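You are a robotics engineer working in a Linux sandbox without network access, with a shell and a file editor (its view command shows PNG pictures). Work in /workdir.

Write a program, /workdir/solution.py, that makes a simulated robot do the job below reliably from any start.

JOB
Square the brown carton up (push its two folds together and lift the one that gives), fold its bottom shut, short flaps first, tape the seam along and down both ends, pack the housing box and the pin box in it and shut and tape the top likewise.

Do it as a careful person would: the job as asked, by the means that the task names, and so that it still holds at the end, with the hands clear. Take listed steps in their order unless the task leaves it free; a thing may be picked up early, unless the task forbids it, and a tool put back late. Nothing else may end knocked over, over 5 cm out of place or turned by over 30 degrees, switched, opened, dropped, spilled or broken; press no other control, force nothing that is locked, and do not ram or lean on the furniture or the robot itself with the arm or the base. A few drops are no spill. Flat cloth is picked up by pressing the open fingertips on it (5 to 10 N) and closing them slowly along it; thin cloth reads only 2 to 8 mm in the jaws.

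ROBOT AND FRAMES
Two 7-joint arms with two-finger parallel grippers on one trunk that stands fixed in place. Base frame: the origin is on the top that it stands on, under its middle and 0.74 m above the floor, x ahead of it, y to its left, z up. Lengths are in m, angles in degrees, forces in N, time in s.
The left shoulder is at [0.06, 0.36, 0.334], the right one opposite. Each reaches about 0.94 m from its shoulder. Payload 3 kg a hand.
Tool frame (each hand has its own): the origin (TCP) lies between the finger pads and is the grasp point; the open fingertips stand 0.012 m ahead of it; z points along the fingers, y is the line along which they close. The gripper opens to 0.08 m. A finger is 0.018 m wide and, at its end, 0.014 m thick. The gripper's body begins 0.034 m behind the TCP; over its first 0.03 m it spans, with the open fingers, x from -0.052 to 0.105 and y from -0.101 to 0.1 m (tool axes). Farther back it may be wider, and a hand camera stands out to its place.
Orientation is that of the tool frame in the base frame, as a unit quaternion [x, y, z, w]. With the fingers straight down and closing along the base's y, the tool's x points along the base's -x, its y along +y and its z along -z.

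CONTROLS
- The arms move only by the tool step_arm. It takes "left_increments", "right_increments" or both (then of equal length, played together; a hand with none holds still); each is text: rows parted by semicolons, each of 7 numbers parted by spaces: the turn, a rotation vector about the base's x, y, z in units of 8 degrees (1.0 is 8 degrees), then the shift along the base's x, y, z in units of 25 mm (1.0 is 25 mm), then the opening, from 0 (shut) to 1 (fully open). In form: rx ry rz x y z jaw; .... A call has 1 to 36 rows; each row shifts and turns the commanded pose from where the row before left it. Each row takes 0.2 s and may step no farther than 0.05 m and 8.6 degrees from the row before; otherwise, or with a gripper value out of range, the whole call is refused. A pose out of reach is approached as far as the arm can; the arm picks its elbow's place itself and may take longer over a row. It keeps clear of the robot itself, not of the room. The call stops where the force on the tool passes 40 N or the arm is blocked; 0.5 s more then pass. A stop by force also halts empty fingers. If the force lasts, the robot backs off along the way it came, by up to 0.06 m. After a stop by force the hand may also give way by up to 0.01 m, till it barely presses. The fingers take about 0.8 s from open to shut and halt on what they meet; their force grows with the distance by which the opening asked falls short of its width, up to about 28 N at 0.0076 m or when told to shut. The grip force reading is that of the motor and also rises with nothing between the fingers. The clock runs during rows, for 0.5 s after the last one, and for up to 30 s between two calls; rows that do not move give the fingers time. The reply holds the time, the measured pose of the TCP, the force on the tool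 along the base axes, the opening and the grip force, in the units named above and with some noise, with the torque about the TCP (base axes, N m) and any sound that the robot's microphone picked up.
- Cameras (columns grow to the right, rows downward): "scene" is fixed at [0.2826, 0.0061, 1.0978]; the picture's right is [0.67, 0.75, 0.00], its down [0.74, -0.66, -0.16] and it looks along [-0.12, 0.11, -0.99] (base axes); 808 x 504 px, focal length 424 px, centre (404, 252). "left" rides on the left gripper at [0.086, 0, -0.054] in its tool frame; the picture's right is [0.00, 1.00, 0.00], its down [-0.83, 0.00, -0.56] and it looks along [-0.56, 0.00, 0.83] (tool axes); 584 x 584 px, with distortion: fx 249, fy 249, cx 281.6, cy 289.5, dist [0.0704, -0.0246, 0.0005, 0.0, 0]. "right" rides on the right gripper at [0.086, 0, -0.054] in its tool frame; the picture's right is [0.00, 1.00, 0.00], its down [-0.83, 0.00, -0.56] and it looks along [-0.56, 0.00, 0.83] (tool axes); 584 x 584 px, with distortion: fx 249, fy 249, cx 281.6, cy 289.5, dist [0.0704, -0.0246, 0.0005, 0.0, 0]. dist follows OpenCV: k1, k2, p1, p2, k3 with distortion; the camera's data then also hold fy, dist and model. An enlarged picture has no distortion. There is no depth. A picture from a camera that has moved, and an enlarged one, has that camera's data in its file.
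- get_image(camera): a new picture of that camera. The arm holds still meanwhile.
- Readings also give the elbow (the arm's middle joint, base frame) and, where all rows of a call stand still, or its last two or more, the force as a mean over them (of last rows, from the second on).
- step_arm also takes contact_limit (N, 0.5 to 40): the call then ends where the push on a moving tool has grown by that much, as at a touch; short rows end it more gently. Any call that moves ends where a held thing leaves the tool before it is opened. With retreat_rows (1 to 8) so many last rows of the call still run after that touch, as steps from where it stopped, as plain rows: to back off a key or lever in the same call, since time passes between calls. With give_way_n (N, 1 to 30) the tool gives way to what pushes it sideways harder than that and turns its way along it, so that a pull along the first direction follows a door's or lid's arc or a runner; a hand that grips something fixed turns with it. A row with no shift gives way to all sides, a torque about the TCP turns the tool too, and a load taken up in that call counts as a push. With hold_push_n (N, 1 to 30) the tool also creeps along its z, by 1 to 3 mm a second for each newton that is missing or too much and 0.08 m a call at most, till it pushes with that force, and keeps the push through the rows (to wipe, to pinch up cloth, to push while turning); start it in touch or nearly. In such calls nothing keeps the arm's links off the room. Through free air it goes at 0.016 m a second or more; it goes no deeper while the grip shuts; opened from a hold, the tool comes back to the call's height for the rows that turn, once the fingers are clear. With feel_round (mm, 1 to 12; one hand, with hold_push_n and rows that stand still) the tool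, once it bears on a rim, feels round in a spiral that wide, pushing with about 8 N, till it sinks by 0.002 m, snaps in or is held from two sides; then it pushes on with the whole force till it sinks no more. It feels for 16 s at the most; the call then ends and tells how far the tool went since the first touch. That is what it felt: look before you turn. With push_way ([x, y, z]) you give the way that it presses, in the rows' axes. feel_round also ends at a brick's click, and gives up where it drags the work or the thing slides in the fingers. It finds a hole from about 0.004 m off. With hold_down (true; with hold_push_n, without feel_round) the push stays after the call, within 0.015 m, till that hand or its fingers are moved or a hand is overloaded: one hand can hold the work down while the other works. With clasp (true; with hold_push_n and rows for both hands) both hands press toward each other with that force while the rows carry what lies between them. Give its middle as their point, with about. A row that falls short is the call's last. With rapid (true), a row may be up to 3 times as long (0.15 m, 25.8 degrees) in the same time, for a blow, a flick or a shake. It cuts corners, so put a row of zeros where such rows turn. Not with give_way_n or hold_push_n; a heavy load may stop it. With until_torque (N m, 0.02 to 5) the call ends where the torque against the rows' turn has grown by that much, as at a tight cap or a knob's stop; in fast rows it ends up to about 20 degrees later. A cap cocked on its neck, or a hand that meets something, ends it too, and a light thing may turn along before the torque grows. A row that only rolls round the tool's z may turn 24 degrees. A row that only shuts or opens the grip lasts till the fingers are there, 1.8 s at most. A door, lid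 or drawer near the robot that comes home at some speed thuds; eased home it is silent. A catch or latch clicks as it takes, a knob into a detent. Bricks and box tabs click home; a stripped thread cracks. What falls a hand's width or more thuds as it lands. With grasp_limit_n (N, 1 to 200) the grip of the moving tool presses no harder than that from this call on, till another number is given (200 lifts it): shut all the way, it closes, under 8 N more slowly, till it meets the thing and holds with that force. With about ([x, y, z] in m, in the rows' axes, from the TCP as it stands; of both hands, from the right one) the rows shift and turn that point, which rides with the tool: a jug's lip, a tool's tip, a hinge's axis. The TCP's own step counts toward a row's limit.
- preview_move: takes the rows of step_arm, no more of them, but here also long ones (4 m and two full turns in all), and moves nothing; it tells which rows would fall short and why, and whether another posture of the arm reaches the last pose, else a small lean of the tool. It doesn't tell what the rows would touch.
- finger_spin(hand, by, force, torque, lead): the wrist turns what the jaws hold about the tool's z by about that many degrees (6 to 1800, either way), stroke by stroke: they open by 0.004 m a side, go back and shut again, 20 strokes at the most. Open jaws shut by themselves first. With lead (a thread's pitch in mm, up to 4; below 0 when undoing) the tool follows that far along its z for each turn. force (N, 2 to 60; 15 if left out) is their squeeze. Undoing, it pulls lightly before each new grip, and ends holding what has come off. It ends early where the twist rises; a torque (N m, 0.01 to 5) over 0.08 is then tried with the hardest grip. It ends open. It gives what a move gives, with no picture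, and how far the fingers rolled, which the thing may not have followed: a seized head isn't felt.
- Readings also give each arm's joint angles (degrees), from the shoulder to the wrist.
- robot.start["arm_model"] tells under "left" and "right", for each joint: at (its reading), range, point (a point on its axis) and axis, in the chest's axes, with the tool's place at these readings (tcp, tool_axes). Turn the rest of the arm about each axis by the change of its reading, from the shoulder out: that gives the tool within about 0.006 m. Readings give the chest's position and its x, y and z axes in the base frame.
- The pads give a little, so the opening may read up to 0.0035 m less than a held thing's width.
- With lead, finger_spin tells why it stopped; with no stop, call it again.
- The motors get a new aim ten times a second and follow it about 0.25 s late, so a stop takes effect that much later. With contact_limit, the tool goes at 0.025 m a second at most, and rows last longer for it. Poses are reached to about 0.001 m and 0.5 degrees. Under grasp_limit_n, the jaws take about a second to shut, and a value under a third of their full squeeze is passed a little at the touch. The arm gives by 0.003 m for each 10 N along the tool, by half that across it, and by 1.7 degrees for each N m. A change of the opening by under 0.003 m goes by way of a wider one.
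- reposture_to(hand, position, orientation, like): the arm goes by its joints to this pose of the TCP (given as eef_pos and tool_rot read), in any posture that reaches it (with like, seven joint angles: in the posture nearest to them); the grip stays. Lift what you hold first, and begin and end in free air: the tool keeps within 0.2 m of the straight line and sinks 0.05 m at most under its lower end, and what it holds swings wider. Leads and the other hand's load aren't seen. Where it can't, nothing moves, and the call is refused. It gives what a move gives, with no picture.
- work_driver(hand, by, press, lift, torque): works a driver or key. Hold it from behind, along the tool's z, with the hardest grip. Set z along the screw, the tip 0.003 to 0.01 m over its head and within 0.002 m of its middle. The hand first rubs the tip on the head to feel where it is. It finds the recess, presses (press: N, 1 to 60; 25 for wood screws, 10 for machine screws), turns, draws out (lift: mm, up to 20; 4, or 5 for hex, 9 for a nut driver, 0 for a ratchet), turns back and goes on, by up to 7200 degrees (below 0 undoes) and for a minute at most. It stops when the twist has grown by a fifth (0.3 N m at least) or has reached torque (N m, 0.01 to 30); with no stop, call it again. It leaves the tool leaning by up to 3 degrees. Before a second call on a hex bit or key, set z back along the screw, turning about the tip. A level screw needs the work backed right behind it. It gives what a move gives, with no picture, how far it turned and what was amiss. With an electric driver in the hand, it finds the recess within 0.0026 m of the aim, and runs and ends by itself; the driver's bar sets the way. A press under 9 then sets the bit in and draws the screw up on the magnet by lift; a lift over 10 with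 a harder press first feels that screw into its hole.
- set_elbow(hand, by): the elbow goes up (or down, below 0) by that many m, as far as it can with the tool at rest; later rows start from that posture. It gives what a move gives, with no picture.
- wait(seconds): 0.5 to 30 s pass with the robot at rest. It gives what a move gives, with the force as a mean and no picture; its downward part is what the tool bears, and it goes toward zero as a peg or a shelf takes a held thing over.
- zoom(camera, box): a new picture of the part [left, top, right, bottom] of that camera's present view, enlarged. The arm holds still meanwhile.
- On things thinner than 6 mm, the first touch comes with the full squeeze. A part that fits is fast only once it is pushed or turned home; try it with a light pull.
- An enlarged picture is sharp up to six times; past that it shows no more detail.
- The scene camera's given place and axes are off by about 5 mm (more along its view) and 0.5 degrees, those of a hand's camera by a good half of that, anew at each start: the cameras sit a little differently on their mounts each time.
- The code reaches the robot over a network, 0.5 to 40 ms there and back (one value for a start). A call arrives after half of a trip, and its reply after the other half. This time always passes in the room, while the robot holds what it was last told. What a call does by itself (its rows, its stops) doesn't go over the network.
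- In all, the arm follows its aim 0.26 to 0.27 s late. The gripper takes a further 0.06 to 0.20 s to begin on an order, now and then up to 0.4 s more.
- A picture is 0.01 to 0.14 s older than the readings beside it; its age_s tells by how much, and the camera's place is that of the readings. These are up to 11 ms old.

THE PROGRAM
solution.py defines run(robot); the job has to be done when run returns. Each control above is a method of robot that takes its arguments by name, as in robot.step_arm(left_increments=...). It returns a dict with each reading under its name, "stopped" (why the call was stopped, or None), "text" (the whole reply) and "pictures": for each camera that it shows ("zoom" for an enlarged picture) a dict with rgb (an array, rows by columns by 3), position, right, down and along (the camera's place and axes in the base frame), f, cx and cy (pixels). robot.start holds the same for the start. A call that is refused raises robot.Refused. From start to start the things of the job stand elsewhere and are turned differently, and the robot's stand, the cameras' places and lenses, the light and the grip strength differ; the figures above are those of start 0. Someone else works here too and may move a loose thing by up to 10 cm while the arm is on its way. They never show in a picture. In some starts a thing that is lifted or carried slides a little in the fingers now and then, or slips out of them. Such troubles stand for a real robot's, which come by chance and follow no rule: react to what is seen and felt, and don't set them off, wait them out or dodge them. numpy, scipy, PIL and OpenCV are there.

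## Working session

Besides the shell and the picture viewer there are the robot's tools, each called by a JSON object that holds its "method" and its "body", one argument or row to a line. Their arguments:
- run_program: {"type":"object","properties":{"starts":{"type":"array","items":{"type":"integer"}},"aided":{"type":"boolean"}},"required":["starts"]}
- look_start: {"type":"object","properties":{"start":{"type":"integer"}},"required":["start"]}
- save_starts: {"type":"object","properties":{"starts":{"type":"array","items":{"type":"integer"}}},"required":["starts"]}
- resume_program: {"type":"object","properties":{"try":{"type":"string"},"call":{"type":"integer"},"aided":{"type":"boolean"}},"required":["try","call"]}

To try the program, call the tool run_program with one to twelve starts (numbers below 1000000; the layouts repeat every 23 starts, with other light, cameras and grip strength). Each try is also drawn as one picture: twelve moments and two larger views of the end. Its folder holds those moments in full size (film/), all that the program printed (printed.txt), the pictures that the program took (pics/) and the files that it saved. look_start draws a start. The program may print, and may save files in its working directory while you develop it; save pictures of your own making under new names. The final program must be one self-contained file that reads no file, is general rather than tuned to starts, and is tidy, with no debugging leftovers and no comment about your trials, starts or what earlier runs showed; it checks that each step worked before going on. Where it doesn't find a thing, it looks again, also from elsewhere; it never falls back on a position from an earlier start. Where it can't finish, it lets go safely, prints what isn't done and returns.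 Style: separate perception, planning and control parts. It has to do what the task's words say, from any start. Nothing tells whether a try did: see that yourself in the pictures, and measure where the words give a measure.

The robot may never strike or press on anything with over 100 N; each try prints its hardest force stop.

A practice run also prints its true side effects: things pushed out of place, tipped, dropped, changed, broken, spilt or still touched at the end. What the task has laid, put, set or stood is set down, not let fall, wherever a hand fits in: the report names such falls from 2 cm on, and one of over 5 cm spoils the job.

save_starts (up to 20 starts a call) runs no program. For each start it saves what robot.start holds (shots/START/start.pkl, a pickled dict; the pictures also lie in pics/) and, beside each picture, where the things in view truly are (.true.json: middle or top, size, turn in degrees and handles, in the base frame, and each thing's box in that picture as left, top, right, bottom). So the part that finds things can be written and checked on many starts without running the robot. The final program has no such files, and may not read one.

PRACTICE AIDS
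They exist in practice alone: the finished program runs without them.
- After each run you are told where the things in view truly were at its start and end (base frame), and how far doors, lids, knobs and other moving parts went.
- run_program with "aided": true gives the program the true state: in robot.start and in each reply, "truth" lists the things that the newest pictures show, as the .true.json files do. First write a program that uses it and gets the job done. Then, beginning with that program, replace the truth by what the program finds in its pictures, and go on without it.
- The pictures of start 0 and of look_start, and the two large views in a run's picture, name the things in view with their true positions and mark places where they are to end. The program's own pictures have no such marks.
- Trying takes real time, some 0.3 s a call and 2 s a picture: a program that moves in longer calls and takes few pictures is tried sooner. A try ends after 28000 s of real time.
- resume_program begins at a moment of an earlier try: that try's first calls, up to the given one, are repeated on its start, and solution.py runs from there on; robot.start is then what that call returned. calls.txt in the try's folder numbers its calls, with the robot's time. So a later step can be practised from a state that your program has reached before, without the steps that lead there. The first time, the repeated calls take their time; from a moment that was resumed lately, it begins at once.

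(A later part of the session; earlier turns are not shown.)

```bash
cd /workdir; ls; ls dev runs; wc -l dev/*.py
```

```text
dev
pics
runs
shots
solution.py
start0
view
dev:
__pycache__
film.py
kin.py
lib.py
reach.py
sheet.py
sq.py
t.py

runs:
003_start13
004_start0
005_start0
006_start0
007_start0
008_start0
009_start0
010_start0
011_start0
012_start0
013_start0
014_start0
015_start0
016_start0
017_start0
018_start0
019_start0
020_start0
021_start0
022_start0
023_start0
024_start0
025_start0
026_start0
   10 dev/film.py
  186 dev/kin.py
  240 dev/lib.py
   14 dev/reach.py
   20 dev/sheet.py
   45 dev/sq.py
   12 dev/t.py
  527 total
```

```bash
cd /workdir; cat dev/lib.py; cat dev/sq.py; cat solution.py
```

```text
import numpy as np, cv2, json, pickle
from scipy.spatial.transform import Rotation as Rot
np.set_printoptions(precision=4, suppress=True, linewidth=160)
A = lambda *v: np.array(v, float)
def unit(v): v=np.asarray(v,float); return v/np.linalg.norm(v)
def rot(axis, deg): return Rot.from_rotvec(unit(axis)*np.radians(deg)).as_matrix()
X,Y,Z=np.eye(3)
DOWN=np.diag([-1.,1,-1])
def down(yaw): return rot(Z,yaw)@DOWN
def frame(z, x):
    z=unit(z); x=np.asarray(x,float); x=unit(x-z*(x@z)); return np.column_stack([x,np.cross(z,x),z])
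def rv(R): return Rot.from_matrix(R).as_rotvec()
def skew(a): return np.array([[0,-a[2],a[1]],[a[2],0,-a[0]],[-a[1],a[0],0]])
class Kin:
    def __init__(s, m, chest=(0,0,0.334)):
        s.at=np.array(m['at']); s.rng=np.array(m['range']); s.p=np.array(m['point'])+chest
        s.a=np.array([unit(a) for a in m['axis']]); s.tcp=np.array(m['tcp'])+chest
        s.R=Rot.from_matrix(np.array(m['tool_axes']).T).as_matrix()
        s.K=[skew(a) for a in s.a]; s.K2=[k@k for k in s.K]
    def fk(s,q,full=False):
        R=np.eye(3); t=np.zeros(3); P=np.empty((7,3)); Ax=np.empty((7,3)); d=np.radians(np.asarray(q)-s.at)
        for i in range(7):
            P[i]=R@s.p[i]+t; Ax[i]=R@s.a[i]
            Ri=np.eye(3)+np.sin(d[i])*s.K[i]+(1-np.cos(d[i]))*s.K2[i]
            R=R@Ri; t=P[i]-R@s.p[i]
        p=R@s.tcp+t
        return (p,R@s.R,P,Ax) if full else (p,R@s.R)
    def ik(s,p,R,q0,margin=3,it=60,centre=0.0):
        q=np.array(q0,float); lo,hi=s.rng[:,0]+margin,s.rng[:,1]-margin
        for k in range(it):
            pc,Rc,P,Ax=s.fk(q,True)
            e=np.r_[p-pc,0.3*rv(R@Rc.T)]
            n=np.linalg.norm(e)
            if n<2e-4 and (centre==0 or k>it//2): return q
            if n>0.1: e*=0.1/n
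            J=np.vstack([np.cross(Ax,pc-P).T,0.3*Ax.T])
            free=np.ones(7)
            for _ in range(2):
                Jf=J*free
                Ji=Jf.T@np.linalg.inv(Jf@Jf.T+1e-4*np.eye(6))
                dq=Ji@e
                if centre and k<=it//2:
                    u=(q-(lo+hi)/2)/((hi-lo)/2)
                    dq+=(np.eye(7)-Ji@Jf)@(-centre*u**5*free)
                bad=((q<=lo)&(dq<0))|((q>=hi)&(dq>0))
                if not bad.any(): break
                free[bad]=0
            q=np.clip(q+np.degrees(dq),lo,hi)
        return None
    def margin(s,q): return np.min(np.minimum(q-s.rng[:,0],s.rng[:,1]-q))
    def solve(s,p,R,q0=None,n=12,seed=0):
        rg=np.random.default_rng(seed); out=[]
        for k in range(n):
            q=q0 if (k==0 and q0 is not None) else np.r_[rg.uniform(-150,150),rg.uniform(-60,60),rg.uniform(-60,60),rg.uniform(80,160),rg.uniform(-90,90),rg.uniform(10,120),rg.uniform(-180,100)]
            q=s.ik(p,R,q,centre=0.3)
            if q is not None: out.append(q)
        return out
def model():
    d=pickle.load(open('/workdir/shots/0/start.pkl','rb'))
    return {h:Kin(d['arm_model'][h]) for h in ('left','right')}
class Bot:
    def __init__(s,robot):
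        s.r=robot; s.s=dict(robot.start); s.k=model(); s.n=0
        s.jaw={h:min(1,s.s[h+'_opening']/0.08) if s.s[h+'_grasp_force']<3 else 0 for h in ('left','right')}
    def up(s,r):
        s.s.update(r); s.n+=1; return r
    def p(s,h): return np.array(s.s[h+'_eef_pos'])
    def R(s,h): return Rot.from_quat(s.s[h+'_tool_rot']).as_matrix()
    def q(s,h): return np.array(s.s[h+'_joint angles'])
    def F(s,h): return np.array(s.s[h+'_contact_force'])
    def show(s,h,tag=''):
        print(f"[{s.n}] {tag} {h[0]} p",s.p(h),'F',s.F(h),'T',s.s[h+'_wrist_torque'],'o',s.s[h+'_opening'],s.s[h+'_grasp_force'],'q',np.round(s.q(h)).astype(int).tolist(),(s.s.get('stopped') or '')[:70], [l for l in s.s['text'].split('\n') if not any(l.startswith(k) for k in ('time_s','left','right','chest','stop'))] or '')
    def truth(s,*keys):
        for t in s.s.get('truth',[]):
            if not keys or any(k in t['name'] for k in keys):
                print('   ',t['name'].replace('brown carton','C'),{k:v for k,v in t.items() if k in('centre','top','yaw','tilt','now')})
    def rows(s,h,poses,v=0.03,w=7.):
        """poses: list of (p,R,jaw); returns list per segment of row counts and a sampler"""
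    def go(s,left=None,right=None,v=0.03,w=6.,settle=1,**kw):
        """left/right: list of waypoints (p,R[,jaw]) ; played together"""
        W={h:x for h,x in (('left',left),('right',right)) if x is not None}
        for h in W:
            if isinstance(W[h],tuple): W[h]=[W[h]]
        cur={h:(s.p(h),s.R(h),s.jaw[h]) for h in W}; rows={h:[] for h in W}
        for i in range(max(len(x) for x in W.values())):
            nx={}
            for h in W:
                t=W[h][i] if i<len(W[h]) else cur[h]
                nx[h]=(cur[h][0] if t[0] is None else np.asarray(t[0],float),cur[h][1] if t[1] is None else t[1],t[2] if len(t)>2 and t[2] is not None else cur[h][2])
            n=max(1,*[int(np.ceil(max(np.linalg.norm(nx[h][0]-cur[h][0])/v,np.degrees(np.linalg.norm(rv(nx[h][1]@cur[h][1].T)))/w)-1e-6)) for h in W])
            for h in W:
                r=np.r_[np.degrees(rv(nx[h][1]@cur[h][1].T))/8/n,(nx[h][0]-cur[h][0])/0.025/n,nx[h][2]]
                rows[h]+=[r]*n
            cur=nx
        for h in W:
            rows[h]+=[np.r_[np.zeros(6),cur[h][2]]]*settle; s.jaw[h]=cur[h][2]
        N=len(next(iter(rows.values())))
        for a in range(0,N,36):
            r=s.up(s.r.step_arm(**{h+'_increments':'; '.join(' '.join(f'{x:.5f}' for x in row) for row in rows[h][a:a+36]) for h in W},**kw))
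            if r['stopped']: break
        return r
    def mv(s,h,p=None,R=None,jaw=None,**kw): return s.go(**{h:[(p,R,jaw)]},**kw)
    def rel(s,h,d,jaw=None,**kw): return s.mv(h,s.p(h)+d,None,jaw,**kw)
    def post(s,h,p,R,like=None):
        kw={} if like is None else dict(like=[float(x) for x in like])
        return s.up(s.r.reposture_to(hand=h,position=[float(x) for x in p],orientation=Rot.from_matrix(R).as_quat().tolist(),**kw))
    def img(s,c):
        r=s.r.get_image(camera=c); s.n+=1
        if 'truth' in r: s.s['truth']=r['truth']
        return r['pictures'][c]
    def zoom(s,c,box):
        r=s.r.zoom(camera=c,box=[int(x) for x in box]); s.n+=1
        if 'truth' in r: s.s['truth']=r['truth']
        return r['pictures']['zoom']
    def wait(s,t): return s.up(s.r.wait(seconds=t))
CAM=A(0.086,0,-0.054); CAMZ=unit([-0.56,0,0.83])
def look_pose(eye,target,xdir):
    """tool pose whose camera sits at eye and looks at target, with tool x roughly along xdir"""
    Rc=frame(np.asarray(target)-eye,xdir); R=Rc@frame(CAMZ,X).T
    return np.asarray(eye)-R@CAM,R
def project(c,P):
    P=np.atleast_2d(P)-np.asarray(c['position']); z=P@c['along']; x=P@c['right']/z; y=P@c['down']/z
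    if 'dist' in c:
        k1,k2,p1,p2,k3=c['dist']; r2=x*x+y*y; g=1+k1*r2+k2*r2**2+k3*r2**3
        x,y=x*g+2*p1*x*y+p2*(r2+2*x*x),y*g+p1*(r2+2*y*y)+2*p2*x*y
    return np.c_[c['cx']+c['f']*x,c['cy']+c.get('fy',c['f'])*y]
def rays(c,uv):
    uv=np.atleast_2d(np.asarray(uv,float)); K=np.array([[c['f'],0,c['cx']],[0,c.get('fy',c['f']),c['cy']],[0,0,1]])
    n=cv2.undistortPoints(uv[:,None],K,np.asarray(c.get('dist',np.zeros(5)),float))[:,0]
    return n[:,:1]*np.asarray(c['right'])+n[:,1:]*np.asarray(c['down'])+np.asarray(c['along'])
def on_z(c,uv,z):
    d=rays(c,uv); o=np.asarray(c['position']); return o+d*((z-o[2])/d[:,2])[:,None]
def load(path):
    c=json.load(open(path[:-4]+'.json')); c={k:np.array(v) if isinstance(v,list) else v for k,v in c.items()}
    c['rgb']=cv2.imread(path)[:,:,::-1].copy(); return c
def ortho(c,x0,x1,y0,y1,z,res=0.001):
    """top view: up=+x, left=+y"""
    xs=np.arange(x1,x0,-res); ys=np.arange(y1,y0,-res); Xg,Yg=np.meshgrid(xs,ys,indexing='ij')
    uv=project(c,np.c_[Xg.ravel(),Yg.ravel(),np.full(Xg.size,z)]).reshape(*Xg.shape,2).astype(np.float32)
    return cv2.remap(c['rgb'],uv[...,0],uv[...,1],cv2.INTER_LINEAR)
def zoom_at(b,cam,c,P,size):
    uv=project(c,P)[0]; h=c['f']*size/2/((np.asarray(P)-c['position'])@c['along'])
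    H,W=c['rgb'].shape[:2]; h=max(h,30)
    return b.zoom(cam,[max(0,uv[0]-h),max(0,uv[1]-h),min(W,uv[0]+h),min(H,uv[1]+h)])
def best_q(b,h,p,R):
    k=b.k[h]; q0=b.q(h); qs=k.solve(p,R,q0)
    if not qs: return None
    return min(qs,key=lambda q:np.abs(q-q0).max()+0.2*np.abs(q-q0).sum()-3*min(k.margin(q),20))
def jump(b,h,p,R):
    q=best_q(b,h,p,R); print('like',None if q is None else q.round())
    try: b.post(h,p,R,q); b.show(h)
    except b.r.Refused as e: print('refused',e)
import kin
OTHER={'left':'right','right':'left'}
def begin(b,h,way,boxes=(),verbose=True):
    """reposture to way[0] in the posture best for the way"""
    q,r,path=kin.best_start(h,way,near=b.q(h),other=b.q(OTHER[h]),boxes=boxes)
    if verbose: print('begin',h,None if q is None else q.round(),round(r,2),None if q is None else path[-1].round())
    joint_move(b,h,q,boxes); return path
HELD={'left':None,'right':None}
GUN_HELD=A([0.08,0,0,0.022],[0.04,0,0,0.022],[-0.082,0.026,0,0.06],[-0.14,-0.015,0,0.03],[-0.1865,-0.034,0,0.03])
def joint_move(b,h,q,boxes=()):
  for seed in range(5):
    way=kin.plan(h,b.q(h),q,other=b.q(OTHER[h]),boxes=boxes,held=HELD[h],other_held=HELD[OTHER[h]],seed=seed,want=0.03+0.005*seed)
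    if way is None: print('  no plan'); continue
    if len(way)>1: print('  via',len(way)-1)
    try:
      for w in way:
        q0=b.q(h); n=int(np.ceil(np.abs(w-q0).max()/(60 if seed==0 else 30)))
        for i in range(1,n+1):
            qi=q0+(w-q0)*i/n; b.post(h,*kin.fk(h,qi),like=qi)
            if b.s['stopped'] or np.abs(b.q(h)-qi).max()>12: print('  joint_move off',qi.round()); b.show(h)
      return
    except b.r.Refused as e:
        P=b.q(h)+(qi-b.q(h))*np.linspace(0,1,12)[:,None]; p=kin.fk(h,P)[0]
        print('  refused',h,b.q(h).round(),qi.round(),{k:round(float(v.min()),3) for k,v in kin.clearance(h,P,other=b.q(OTHER[h]),parts=True).items()},'z',p[:,2].round(2),p[-1])
PARK=A(-20,-25,0,125,0,70,-20)
def park(b,h): joint_move(b,h,PARK)
def ang(b,cam='scene',pos=False):
    b.img(cam); o=[]
    for t in b.s['truth']:
        if 'carton' in t['name'] and 'inside' not in t['name']:
            n=''.join(w[0] if w not in('bottom','back') else {'bottom':'B','back':'k'}[w] for w in t['name'].split()[2:]) or 'C'
            o.append(f"{n}:{t['now']}"+(str(t['centre']) if pos else '') if 'now' in t else f"{n}:{t['centre']},{t['yaw']},{t['tilt']}")
    print('    ',' '.join(sorted(o)))
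def gun_axes(t,n,th):
    c,s=np.cos(np.radians(th)),np.sin(np.radians(th)); x=-t*c-n*s; y=-t*s+n*c
    return np.column_stack([x,y,np.cross(x,y)])
T_GUN=np.diag([-1.,1,-1]); ROLLER_T=A(-0.1865,-0.034,0)
def gun_tool(c,t,n,th):
    R=gun_axes(t,n,th)@T_GUN; return c-R@ROLLER_T,R
def aim(b,h,target,eyes,boxes=(),others=None):
    cand=[]; others=[b.q(OTHER[h])] if others is None else others
    for eye in np.atleast_2d(eyes):
      for a in range(0,360,30):
        d=unit(np.asarray(target)-eye); x0=unit(np.cross(d,Z if abs(d[2])<0.95 else X)); p,R=look_pose(eye,target,rot(d,a)@x0)
        qs=kin.ik(h,p,R,kin.Q7[::3],6)
        if len(qs):
            g=np.min([kin.free_gap(h,qs,other=o,boxes=boxes,other_held=HELD[OTHER[h]]) for o in others],axis=0)
            sc=np.minimum(g,0.04)/0.04-0.002*np.abs(qs-b.q(h)).sum(1)
            if g[sc.argmax()]>0.005: cand.append((sc.max(),qs[sc.argmax()],eye,g[sc.argmax()]))
    for c in sorted(cand,key=lambda c:-c[0])[:6]:
        if kin.plan(h,b.q(h),c[1],other=b.q(OTHER[h]),boxes=boxes,held=HELD[h],other_held=HELD[OTHER[h]]) is not None:
            print('aim',c[2],round(c[3],3),c[1].round()); joint_move(b,h,c[1],boxes); return
    print('aim failed')
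def snap(b,h,P,size):
    if 'cam'+h not in b.s or np.abs(b.s['cam'+h][0]-b.q(h)).max()>0.5: b.s['cam'+h]=(b.q(h),b.img(h))
    return zoom_at(b,h,b.s['cam'+h][1],P,size)
class Duo:
    """tracks the commanded poses"""
    def __init__(s,b): s.b=b; s.sync()
    def sync(s,hs=('left','right')):
        if not hasattr(s,'c'): s.c={}
        for h in hs: s.c[h]=(s.b.p(h),s.b.R(h))
    def go(s,left=None,right=None,v=0.02,w=5.,settle=1,**kw):
        b=s.b; W={h:([x] if isinstance(x,tuple) else x) for h,x in (('left',left),('right',right)) if x is not None}
        cur={h:(*s.c[h],b.jaw[h]) for h in W}; rows={h:[] for h in W}
        for i in range(max(len(x) for x in W.values())):
            nx={}
            for h in W:
                t=W[h][i] if i<len(W[h]) else cur[h]
                nx[h]=(cur[h][0] if t[0] is None else np.asarray(t[0],float),cur[h][1] if t[1] is None else t[1],t[2] if len(t)>2 and t[2] is not None else cur[h][2])
            n=max(1,*[int(np.ceil(max(np.linalg.norm(nx[h][0]-cur[h][0])/v,np.degrees(np.linalg.norm(rv(nx[h][1]@cur[h][1].T)))/w)-1e-6)) for h in W])
            for h in W: rows[h]+=[np.r_[np.degrees(rv(nx[h][1]@cur[h][1].T))/8/n,(nx[h][0]-cur[h][0])/0.025/n,nx[h][2]]]*n
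            cur=nx
        for h in W: rows[h]+=[np.r_[np.zeros(6),cur[h][2]]]*settle; b.jaw[h]=cur[h][2]; s.c[h]=cur[h][:2]
        for a in range(0,len(rows[h]),36):
            r=b.up(b.r.step_arm(**{h+'_increments':'; '.join(' '.join(f'{x:.5f}' for x in row) for row in rows[h][a:a+36]) for h in W},**kw))
            if r['stopped']: s.sync(W); break
        return r
    def mv(s,h,p=None,R=None,jaw=None,**kw): return s.go(**{h:(p,R,jaw)},**kw)
    def rel(s,h,d,jaw=None,**kw): return s.mv(h,s.c[h][0]+d,None,jaw,**kw)
    def begin(s,h,way,boxes=()):
        o=kin.judge(h,way,other=s.b.q(OTHER[h]),boxes=boxes); q0=s.b.q(h)
        o=sorted(o,key=lambda t:-min(t[0],0.6)+0.0003*np.abs(t[1][0]-q0).sum())
        print('begin',h,[(round(float(r),2),p[0].round().astype(int).tolist()) for r,p,_ in o[:1]])
        joint_move(s.b,h,o[0][1][0],boxes); s.sync([h]); return o[0][1]
    def brief(s,tag=''):
        b=s.b; print(f'[{b.n}]',tag,*[f"{h[0]} F{b.F(h).round(1)} e{((b.p(h)-s.c[h][0])*1000).round(0)} q{b.q(h).round().astype(int).tolist()}" for h in ('left','right')],(b.s.get('stopped') or '')[:60])
def up(w,d): return (w[0]+Z*d,)+tuple(w[1:])
from lib import *
def sq_pose(B,u,phi,psi,tA,tC,sq=0.0):
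    """B: hinge on table (3-vector). returns (pA,RA),(pC,RC)"""
    c=lambda a:np.cos(np.radians(a)); s=lambda a:np.sin(np.radians(a))
    out=0.004+0.004*s(phi)
    Ac=B+0.24*(-u*c(psi)+Z*s(psi))+Z*0.006; Cc=B+0.17*(u*c(phi-psi)+Z*s(phi-psi))+Z*0.006
    d=unit(Cc-Ac); Ac=Ac-d*(out-sq); Cc=Cc+d*(out-sq)
    RA=frame(-Z*c(tA)+u*s(tA),-u); RC=frame(-Z*c(tC)-u*s(tC),u)
    return (Ac+RA@A(0.009,0,-0.004),RA),(Cc+RC@A(0.009,0,-0.004),RC)
def sched(phi):
    e=max(0,phi-36); psi=0.7*e; return psi,0.3*e,max(0,psi-36)
co=lambda a:np.cos(np.radians(a)); si=lambda a:np.sin(np.radians(a))
def handC(Ah,u,f,sq,tx=25,to=12,o=0.08,dz=0):
    """outer pad against fold C. Ah: hinge A on the table"""
    v=np.cross(u,Z); v=v if v[0]>0 else -v
    Rb=frame(-Z,-v); R=rot(np.cross(Z,u),to)@rot(np.cross(Z,v),tx)@Rb
    sg=np.sign(R[:,1]@u)
    C=Ah+u*(0.24+0.17*co(f)+0.004*si(f)-sq)+Z*(0.004+0.17*si(f)+dz)
    return C-R@A(0,sg*o/2,0.0095),R
def inner_tip(p,R,u,o=0.08): return p+R@A(0,-np.sign(R[:,1]@u)*(o/2+0.004),0.012)
def handA(Ah,u,f,sq):
    z=0.014+0.03*np.clip((f-55)/30,0,1); back=max(0.009,0.052+0.004/si(f)-(z+0.034-0.004)*co(f)/si(f)) if f>30 else 0.009
    return Ah-u*(back-sq)+Z*z,frame(-Z,-u)
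def walls(Ah,u,f):
    v=np.cross(u,Z); d=u*co(f)+Z*si(f); Rd=np.column_stack([d,v,np.cross(d,v)]); Ru=np.column_stack([u,v,np.cross(u,v)])
    return [(Ah+d*0.085,Rd,A(0.085,0.135,0.004)),(Ah+d*0.17+u*0.12+Z*0.004,Ru,A(0.12,0.135,0.004))]
def handC(Ah,u,f,sq,tx=30,to=0,dv=-0.02,dz=0):
    """back of the shut fingers against fold C"""
    v=np.cross(u,Z); v=v if v[0]>0 else -v
    R=rot(np.cross(Z,u),to)@rot(np.cross(Z,v),tx)@frame(-Z,-v); sg=np.sign(R[:,1]@u)
    C=Ah+v*dv+u*(0.24+0.17*co(f)+0.004*si(f)-sq)+Z*(0.006+0.17*si(f)+dz)
    return C-R@A(0,-sg*0.012,0.006),R
def handA(Ah,u,f,sq,tx=0,dv=0):
    v=np.cross(u,Z); v=v if v[0]>0 else -v
    z=0.014+0.012*si(tx)+0.03*np.clip((f-55)/30,0,1); back=max(0.009,0.052+0.004/si(f)-(z+0.034-0.004)*co(f)/si(f)) if f>30 else 0.009
    return Ah-u*(back-sq)+Z*z+v*dv,rot(np.cross(Z,v),tx)@frame(-Z,-u)
def handC(Ah,u,f,sq,tx=33,dv=0.01,dz=0,yw=80):
    """shut fingers against fold C, swinging round as it rises"""
    v=np.cross(u,Z); v=v if v[0]>0 else -v
    a=yw*np.clip((f-15)/65,0,1); w=v*co(a)-u*si(a)     # towards the wrist
    R=frame(-w*si(tx)-Z*co(tx),-w)
    C=Ah+v*dv+u*(0.24+0.17*co(f)+0.004*si(f)-sq)+Z*(0.006+0.17*si(f)+dz)
    tip=C-R@A(0,0,0.004)
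    side=0.012*co(a)+0.009/co(tx)*si(a)
    return tip+u*side,R
import sys; sys.path.insert(0,'/workdir/dev')
from sq import *
def run(robot):
    b=Bot(robot); d=Duo(b); b.jaw['left']=0; b.jaw['right']=0.75
    u=A(co(87),si(87),0)
    b.wait(0.5); b.show('left')
    d.go(right=[(d.c['right'][0]-u*0.02,None),(d.c['right'][0]-u*0.02+X*0.2+Z*0.03,None)],v=0.01); d.brief('A away'); ang(b)
    p0=d.c['left'][0]; arc=lambda f:0.17*(u*co(f)+Z*si(f))
    for f in (95,105,115,125,130,120,110,100,95,90):
        d.mv('left',p0+arc(f)-arc(87),v=0.005,settle=3); print(f,b.F('left'),b.s['left_wrist_torque'])
        if f in(105,130,100,90): ang(b)
    d.rel('left',Z*0.04+u*0.02,v=0.005); ang(b); b.wait(10); ang(b); b.wait(30); ang(b)
```

```bash
cd /workdir; cat dev/kin.py
```

```text
import numpy as np
from scipy.spatial.transform import Rotation as Rot
np.set_printoptions(precision=4, suppress=True, linewidth=160)
X,Y,Z=np.eye(3)
MIR=np.diag([1.,-1,1])
SH=np.array([0.06,-0.36,0.334])
LO=np.array([-164,-99,-164,6,-164,-33,-209.]); HI=np.array([164,99,164,174,164,179,119.])
UP,OFF,FORE,WR,TOOL=0.316,0.0825,0.384,0.088,0.207
def _r(axis,a):
    c,s=np.cos(a),np.sin(a); R=np.zeros(np.shape(a)+(3,3)); i,j=(axis+1)%3,(axis+2)%3
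    R[...,axis,axis]=1; R[...,i,i]=c; R[...,j,j]=c; R[...,i,j]=-s; R[...,j,i]=s; return R
def chain(q):
    """right arm. returns frames and points; q (...,7) degrees"""
    a=np.radians(np.asarray(q,float))
    R2=_r(2,a[...,0])@_r(1,a[...,1]); R3=R2@_r(2,a[...,2]); R4=R3@_r(1,a[...,3]); R5=R4@_r(2,a[...,4]); R6=R5@_r(1,a[...,5])
    R7=R6@_r(2,a[...,6])
    U=SH+R3[...,2]*UP; E=U+R3[...,0]*OFF; Fo=E-R4[...,0]*OFF; W=Fo+R4[...,2]*FORE
    P7=W-R6[...,0]*WR; T=P7+R6[...,2]*TOOL
    return dict(R2=R2,R3=R3,R4=R4,R5=R5,R6=R6,R=R7,U=U,E=E,F=Fo,W=W,P7=P7,p=T)
def mirror(h,p,R):
    return (p,R) if h=='right' else (np.asarray(p)@MIR,MIR@R@MIR)
def fk(h,q):
    c=chain(q); return mirror(h,c['p'],c['R'])
Q7=np.arange(-207,118,2.)
def ik(h,p,R,q7=Q7,margin=0.):
    p,R=mirror(h,np.asarray(p,float),R)
    q7=np.asarray(q7,float); R6=R@_r(2,-np.radians(q7))
    W=p-R[:,2]*TOOL+R6[...,0]*WR-SH; d=np.linalg.norm(W,axis=1)
    l1,l2=np.hypot(UP,OFF),np.hypot(FORE,OFF)
    with np.errstate(invalid='ignore'):
        q4=np.arccos((d*d-l1*l1-l2*l2)/(2*l1*l2))+np.arctan2(OFF,UP)+np.arctan2(OFF,FORE)
        # shoulder-to-wrist vector in the forearm's frame
        vx=OFF*np.cos(q4)-UP*np.sin(q4)-OFF; vz=OFF*np.sin(q4)+UP*np.cos(q4)+FORE
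        w=np.einsum('nji,nj->ni',R6,W); base=np.arctan2(-w[:,0],w[:,2]); dl=np.arccos(vz/np.hypot(w[:,0],w[:,2]))
        out=[]
        for sg in (1,-1):
            q6=base+sg*dl; R5=R6@_r(1,-q6); u=np.einsum('nji,nj->ni',R5,W)
            q5=np.arctan2(-u[:,1]/vx,u[:,0]/vx); R3=R5@_r(2,-q5)@_r(1,-q4)
            for s2 in (1,-1):
                q2=s2*np.arccos(np.clip(R3[:,2,2],-1,1)); q1=np.arctan2(s2*R3[:,1,2],s2*R3[:,0,2]); q3=np.arctan2(s2*R3[:,2,1],-s2*R3[:,2,0])
                out.append(np.c_[np.degrees(np.c_[q1,q2,q3,q4,q5]),(np.degrees(q6)+90)%360-90,q7])
        q=np.vstack(out)
        return q[np.all((q>=LO+margin)&(q<=HI-margin),axis=1)]
def jmargin(q): return np.minimum(q-LO,HI-q).min(axis=-1)
HAND=np.array([[0,y,-0.066,0.034] for y in (-0.068,-0.034,0,0.034,0.068)]+[[0.088,0,-0.058,0.02],[0.055,0,-0.07,0.014],[-0.04,0,-0.064,0.02]])
def spheres(h,q):
    """(...,n,3) centres; radii. order: shoulder(2) upper(3) elbow(2) fore(5) wrist(2) link7(4) hand(8) fingers(3)"""
    c=chain(q); y2=c['R2'][...,1]; z3=c['R3'][...,2]; y4=c['R4'][...,1]; z5=c['R5'][...,2]; y5=c['R5'][...,1]; z7=c['R'][...,2]
    L=[(SH+y2*0.06,.065),(SH-y2*0.06,.065),(SH+z3*0.1,.062),(SH+z3*0.17,.06),(SH+z3*0.24,.06),(c['E']+y4*0.05,.062),(c['E']-y4*0.05,.062),
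       (c['W']-z5*0.31,.06),(c['W']-z5*0.23,.06),(c['W']-z5*0.17+y5*0.05,.045),(c['W']-z5*0.12+y5*0.08,.035),(c['W']-z5*0.06+y5*0.08,.04),
       (c['W']+y5*0.075,.052),(c['W'],.055),
       (c['P7']-z7*0.04,.046),(c['P7']+z7*0.01,.048),(c['P7']+z7*0.06,.046),(c['P7']+z7*0.09,.046)]
    for s in HAND: L.append((c['p']+c['R']@s[:3],s[3]))
    for y in (-0.045,0,0.045): L.append((c['p']+c['R']@np.array([0,y,-0.012]),.014))
    C=np.stack([a for a,_ in L],axis=-2); r=np.array([b for _,b in L])
    return (C if h=='right' else C@MIR),r
_B=np.array([[0.06,-0.36,0.05,0.075],[0.06,-0.36,0.12,0.065],[0.06,-0.36,0.19,0.06],[0.06,-0.36,0.26,0.06],[-0.02,-0.36,0.06,0.075]])
BASES=np.vstack([_B,_B*[1,-1,1,1]])
POST=np.array([[0,0,0.03,0.055],[0,0,0.08,0.055],[0.03,0,0.14,0.035],[-0.03,0,0.14,0.04],[-0.09,0,0.14,0.04],[-0.15,0,0.95,0.1]]+[[-0.02-0.24*(z-0.16),0,z,0.03] for z in np.arange(0.18,0.9,0.04)])
def gap(C,r,O):
    return (np.linalg.norm(C[...,:,None,:]-O[:,:3],axis=-1)-r[:,None]-O[:,3]).min(axis=(-1,-2))
def box_gap(C,r,box):
    c,R,hs=box; d=np.abs((C-c)@R)-hs
    return (np.linalg.norm(np.maximum(d,0),axis=-1)+np.minimum(d.max(-1),0)-r)
def clearance(h,q,other=None,boxes=(),parts=False):
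    C,r=spheres(h,q)
    o={'base':gap(C[...,5:,:],r[5:],BASES),'post':gap(C,r,POST),
       'self':(np.linalg.norm(C[...,10:,None,:]-C[...,None,:5,:],axis=-1)-r[10:,None]-r[:5]).min(axis=(-1,-2)),
       'fold':(np.linalg.norm(C[...,18:,None,:]-C[...,None,7:12,:],axis=-1)-r[18:,None]-r[7:12]).min(axis=(-1,-2)),
       'table':(C[...,:18,2]-r[:18]).min(-1)}
    if other is not None:
        Co,ro=spheres('left' if h=='right' else 'right',other); o['other']=gap(C,r,np.c_[Co,ro])
    for i,b in enumerate(boxes): o[f'box{i}']=box_gap(C,r,b).min(-1)
    return o if parts else np.min(list(o.values()),axis=0)
def jac(q):
    c=chain(q); ax=np.array([Z,c['R2'][:,1],c['R3'][:,2],c['R4'][:,1],c['R5'][:,2],c['R6'][:,1],c['R'][:,2]])
    P=np.array([SH,SH,SH,c['E'],c['W'],c['W'],c['P7']])
    return c['p'],c['R'],np.vstack([np.cross(ax,c['p']-P).T,ax.T])
def track(h,q,poses):
    """least-motion following of a list of (p,R); returns the joint path"""
    out=[]
    for p,R in poses:
        qs=ik(h,p,R,np.clip(q[6]+np.arange(-20,20.1,0.5),LO[6],HI[6]))
        if len(qs)==0: return None
        d=np.linalg.norm(qs-q,axis=1)
        if d.min()>40: return None
        q=qs[d.argmin()]; out.append(q)
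    return np.array(out)
def interp(way,v=0.02,w=6.):
    out=[way[0][:2]]
    for (p0,R0,*_),(p1,R1,*_) in zip(way,way[1:]):
        r=Rot.from_matrix(R1@R0.T).as_rotvec(); n=max(1,int(np.ceil(max(np.linalg.norm(p1-p0)/v,np.degrees(np.linalg.norm(r))/w))))
        out+=[(p0+(p1-p0)*t,Rot.from_rotvec(r*t).as_matrix()@R0) for t in np.arange(1,n+1)/n]
    return out
def rate(h,qs,**kw):
    return np.minimum(np.minimum(jmargin(qs),25)/25,np.minimum(clearance(h,qs,**kw),0.05)/0.05)
def best_start(h,way,near=None,n=14,**kw):
    """posture at way[0] from which the path is followed with the widest margins"""
    poses=interp(way); qs=ik(h,*poses[0])
    if not len(qs): return None,-9,None
    sc=rate(h,qs,**kw)-0.001*np.abs(qs[:,[2,4]]).sum(1)
    if near is not None: sc=sc-0.001*np.abs(qs-near).sum(1)
    best=(None,-9,None); seen=[]; bs=-9
    for i in np.argsort(-sc):
        if any(np.abs(qs[i]-s).max()<15 for s in seen): continue
        seen.append(qs[i]); path=track(h,qs[i],poses)
        if path is not None:
            r=rate(h,path,**kw).min(); s=r-0.001*np.abs(qs[i,[2,4]]).sum()-(0 if near is None else 0.001*np.abs(qs[i]-near).sum())
            if s>bs: best=(qs[i],r,path); bs=s
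        if len(seen)>=n: break
    return best
def body(h,q,held=None):
    C,r=spheres(h,q)
    if held is not None:
        p,R=fk(h,q); C=np.concatenate([C,p[...,None,:]+np.einsum('...ij,kj->...ki',R,held[:,:3])],axis=-2); r=np.r_[r,held[:,3]]
    return C,r
def free_gap(h,q,other=None,boxes=(),held=None,other_held=None):
    C,r=body(h,q,held); g=[clearance(h,q),(C[...,18:,2]-r[18:]).min(-1)]
    if held is not None:
        n=len(held); g+=[gap(C[...,-n:,:],r[-n:],np.vstack([BASES,POST])),(np.linalg.norm(C[...,-n:,None,:]-C[...,None,:12,:],axis=-1)-r[-n:,None]-r[:12]).min(axis=(-1,-2))]
    if other is not None:
        Co,ro=body('left' if h=='right' else 'right',other,other_held); g.append(gap(C,r,np.c_[Co,ro]))
    g+=[box_gap(C,r,b).min(-1) for b in boxes]
    return np.min(g,axis=0)
def plan(h,q0,q1,want=0.03,seed=0,**kw):
    g0,g1=free_gap(h,q0,**kw),free_gap(h,q1,**kw); rg=np.random.default_rng(seed)
    def ok(a,b):
        n=int(np.abs(a-b).max()/3)+2; P=a+(b-a)*np.linspace(0,1,n)[:,None]
        need=np.minimum(want,np.minimum(g0-0.003+0.0008*np.maximum(np.abs(P-q0).max(1)-4,0),g1-0.003+0.0008*np.maximum(np.abs(P-q1).max(1)-4,0)))
        return np.all(free_gap(h,P,**kw)>=need)
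    if ok(q0,q1): return [q1]
    T=[([q0],[-1]),([q1],[-1])]
    for it in range(800):
        (Na,Pa),(Nb,Pb)=T[it%2],T[1-it%2]
        s=rg.uniform(LO+8,HI-8) if it%5==4 else np.clip(q0+(q1-q0)*rg.uniform()+rg.normal(0,35,7),LO+8,HI-8)
        i=np.linalg.norm(np.array(Na)-s,axis=1).argmin(); d=s-Na[i]; new=Na[i]+d*min(1,rg.uniform(10,50)/np.abs(d).max())
        if not ok(Na[i],new): continue
        Na.append(new); Pa.append(i); j=np.linalg.norm(np.array(Nb)-new,axis=1).argmin()
        if ok(new,Nb[j]):
            def back(N,P,k):
                o=[]
                while k>=0: o.append(N[k]); k=P[k]
                return o
            path=back(Na,Pa,len(Na)-1)[::-1]+back(Nb,Pb,j)
            if it%2: path=path[::-1]
            for _ in range(40):
                if len(path)<3: break
                i=rg.integers(0,len(path)-2); j=rg.integers(i+2,len(path))
                if ok(path[i],path[j]): path=path[:i+1]+path[j:]
            return path[1:]
    return None
def all_starts(h,way,**kw):
    poses=interp(way); qs=ik(h,*poses[0],Q7[::2]); out=[]
    for q in qs[rate(h,qs,**kw)>0]:
        path=track(h,q,poses)
        if path is not None: out.append((rate(h,path,**kw).min(),path))
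    return sorted(out,key=lambda o:-o[0])
def jacs(q):
    c=chain(q); ax=np.stack([np.broadcast_to(Z,c['p'].shape),c['R2'][...,1],c['R3'][...,2],c['R4'][...,1],c['R5'][...,2],c['R6'][...,1],c['R'][...,2]],-2)
    S=np.broadcast_to(SH,c['p'].shape); P=np.stack([S,S,S,c['E'],c['W'],c['W'],c['P7']],-2)
    return c['p'],c['R'],np.concatenate([np.cross(ax,c['p'][...,None,:]-P),ax*0.3],-1).swapaxes(-1,-2)
def follow(h,qs,poses):
    """least-motion tracking for many start postures at once. returns paths (n,m,7), errors (n,m)"""
    q=np.array(qs,float); out=[]; err=[]
    for p,R in poses:
        p,R=mirror(h,p,R)
        for it in range(2):
            pc,Rc,J=jacs(q); D=R@Rc.swapaxes(-1,-2)
            e=np.concatenate([p-pc,0.15*np.stack([D[:,2,1]-D[:,1,2],D[:,0,2]-D[:,2,0],D[:,1,0]-D[:,0,1]],-1)],-1)
            dq=np.degrees(np.einsum('nji,nj->ni',J,np.linalg.solve(J@J.swapaxes(-1,-2)+2e-5*np.eye(6),e[...,None])[...,0]))
            q=q+dq/np.maximum(1,np.abs(dq).max(1,keepdims=True)/8)
        out.append(q); err.append(np.linalg.norm(e,axis=1))
    return np.stack(out,1),np.stack(err,1)
def judge(h,way,step=3,qs=None,extra=None,**kw):
    """for each start posture: score (1 = roomy), path, parts"""
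    poses=interp(way,0.008,2.5)
    if qs is None:
        qs=ik(h,*poses[0],Q7[::step],2)
        if len(qs): qs=qs[clearance(h,qs,**kw)>0]
    if not len(qs): return []
    P,E=follow(h,qs,poses); S=P[:,::2]
    sv=np.linalg.svd(jacs(S)[2],compute_uv=False)[...,-1].min(1)
    parts=np.c_[jmargin(P).min(1)/20,clearance(h,S,**kw).min(1)/0.04,(sv-0.005)/0.025,1.5-E.max(1)/0.004]
    if extra: parts=np.c_[parts,extra(S)]
    sc=parts.min(1); return [(float(sc[i]),P[i],parts[i]) for i in np.argsort(-sc)]
def say(o): return 'none' if not o else f"{o[0][0]:.2f} {o[0][2].round(1)} {o[0][1][0].round().astype(int).tolist()} -> {o[0][1][-1].round().astype(int).tolist()}"
```

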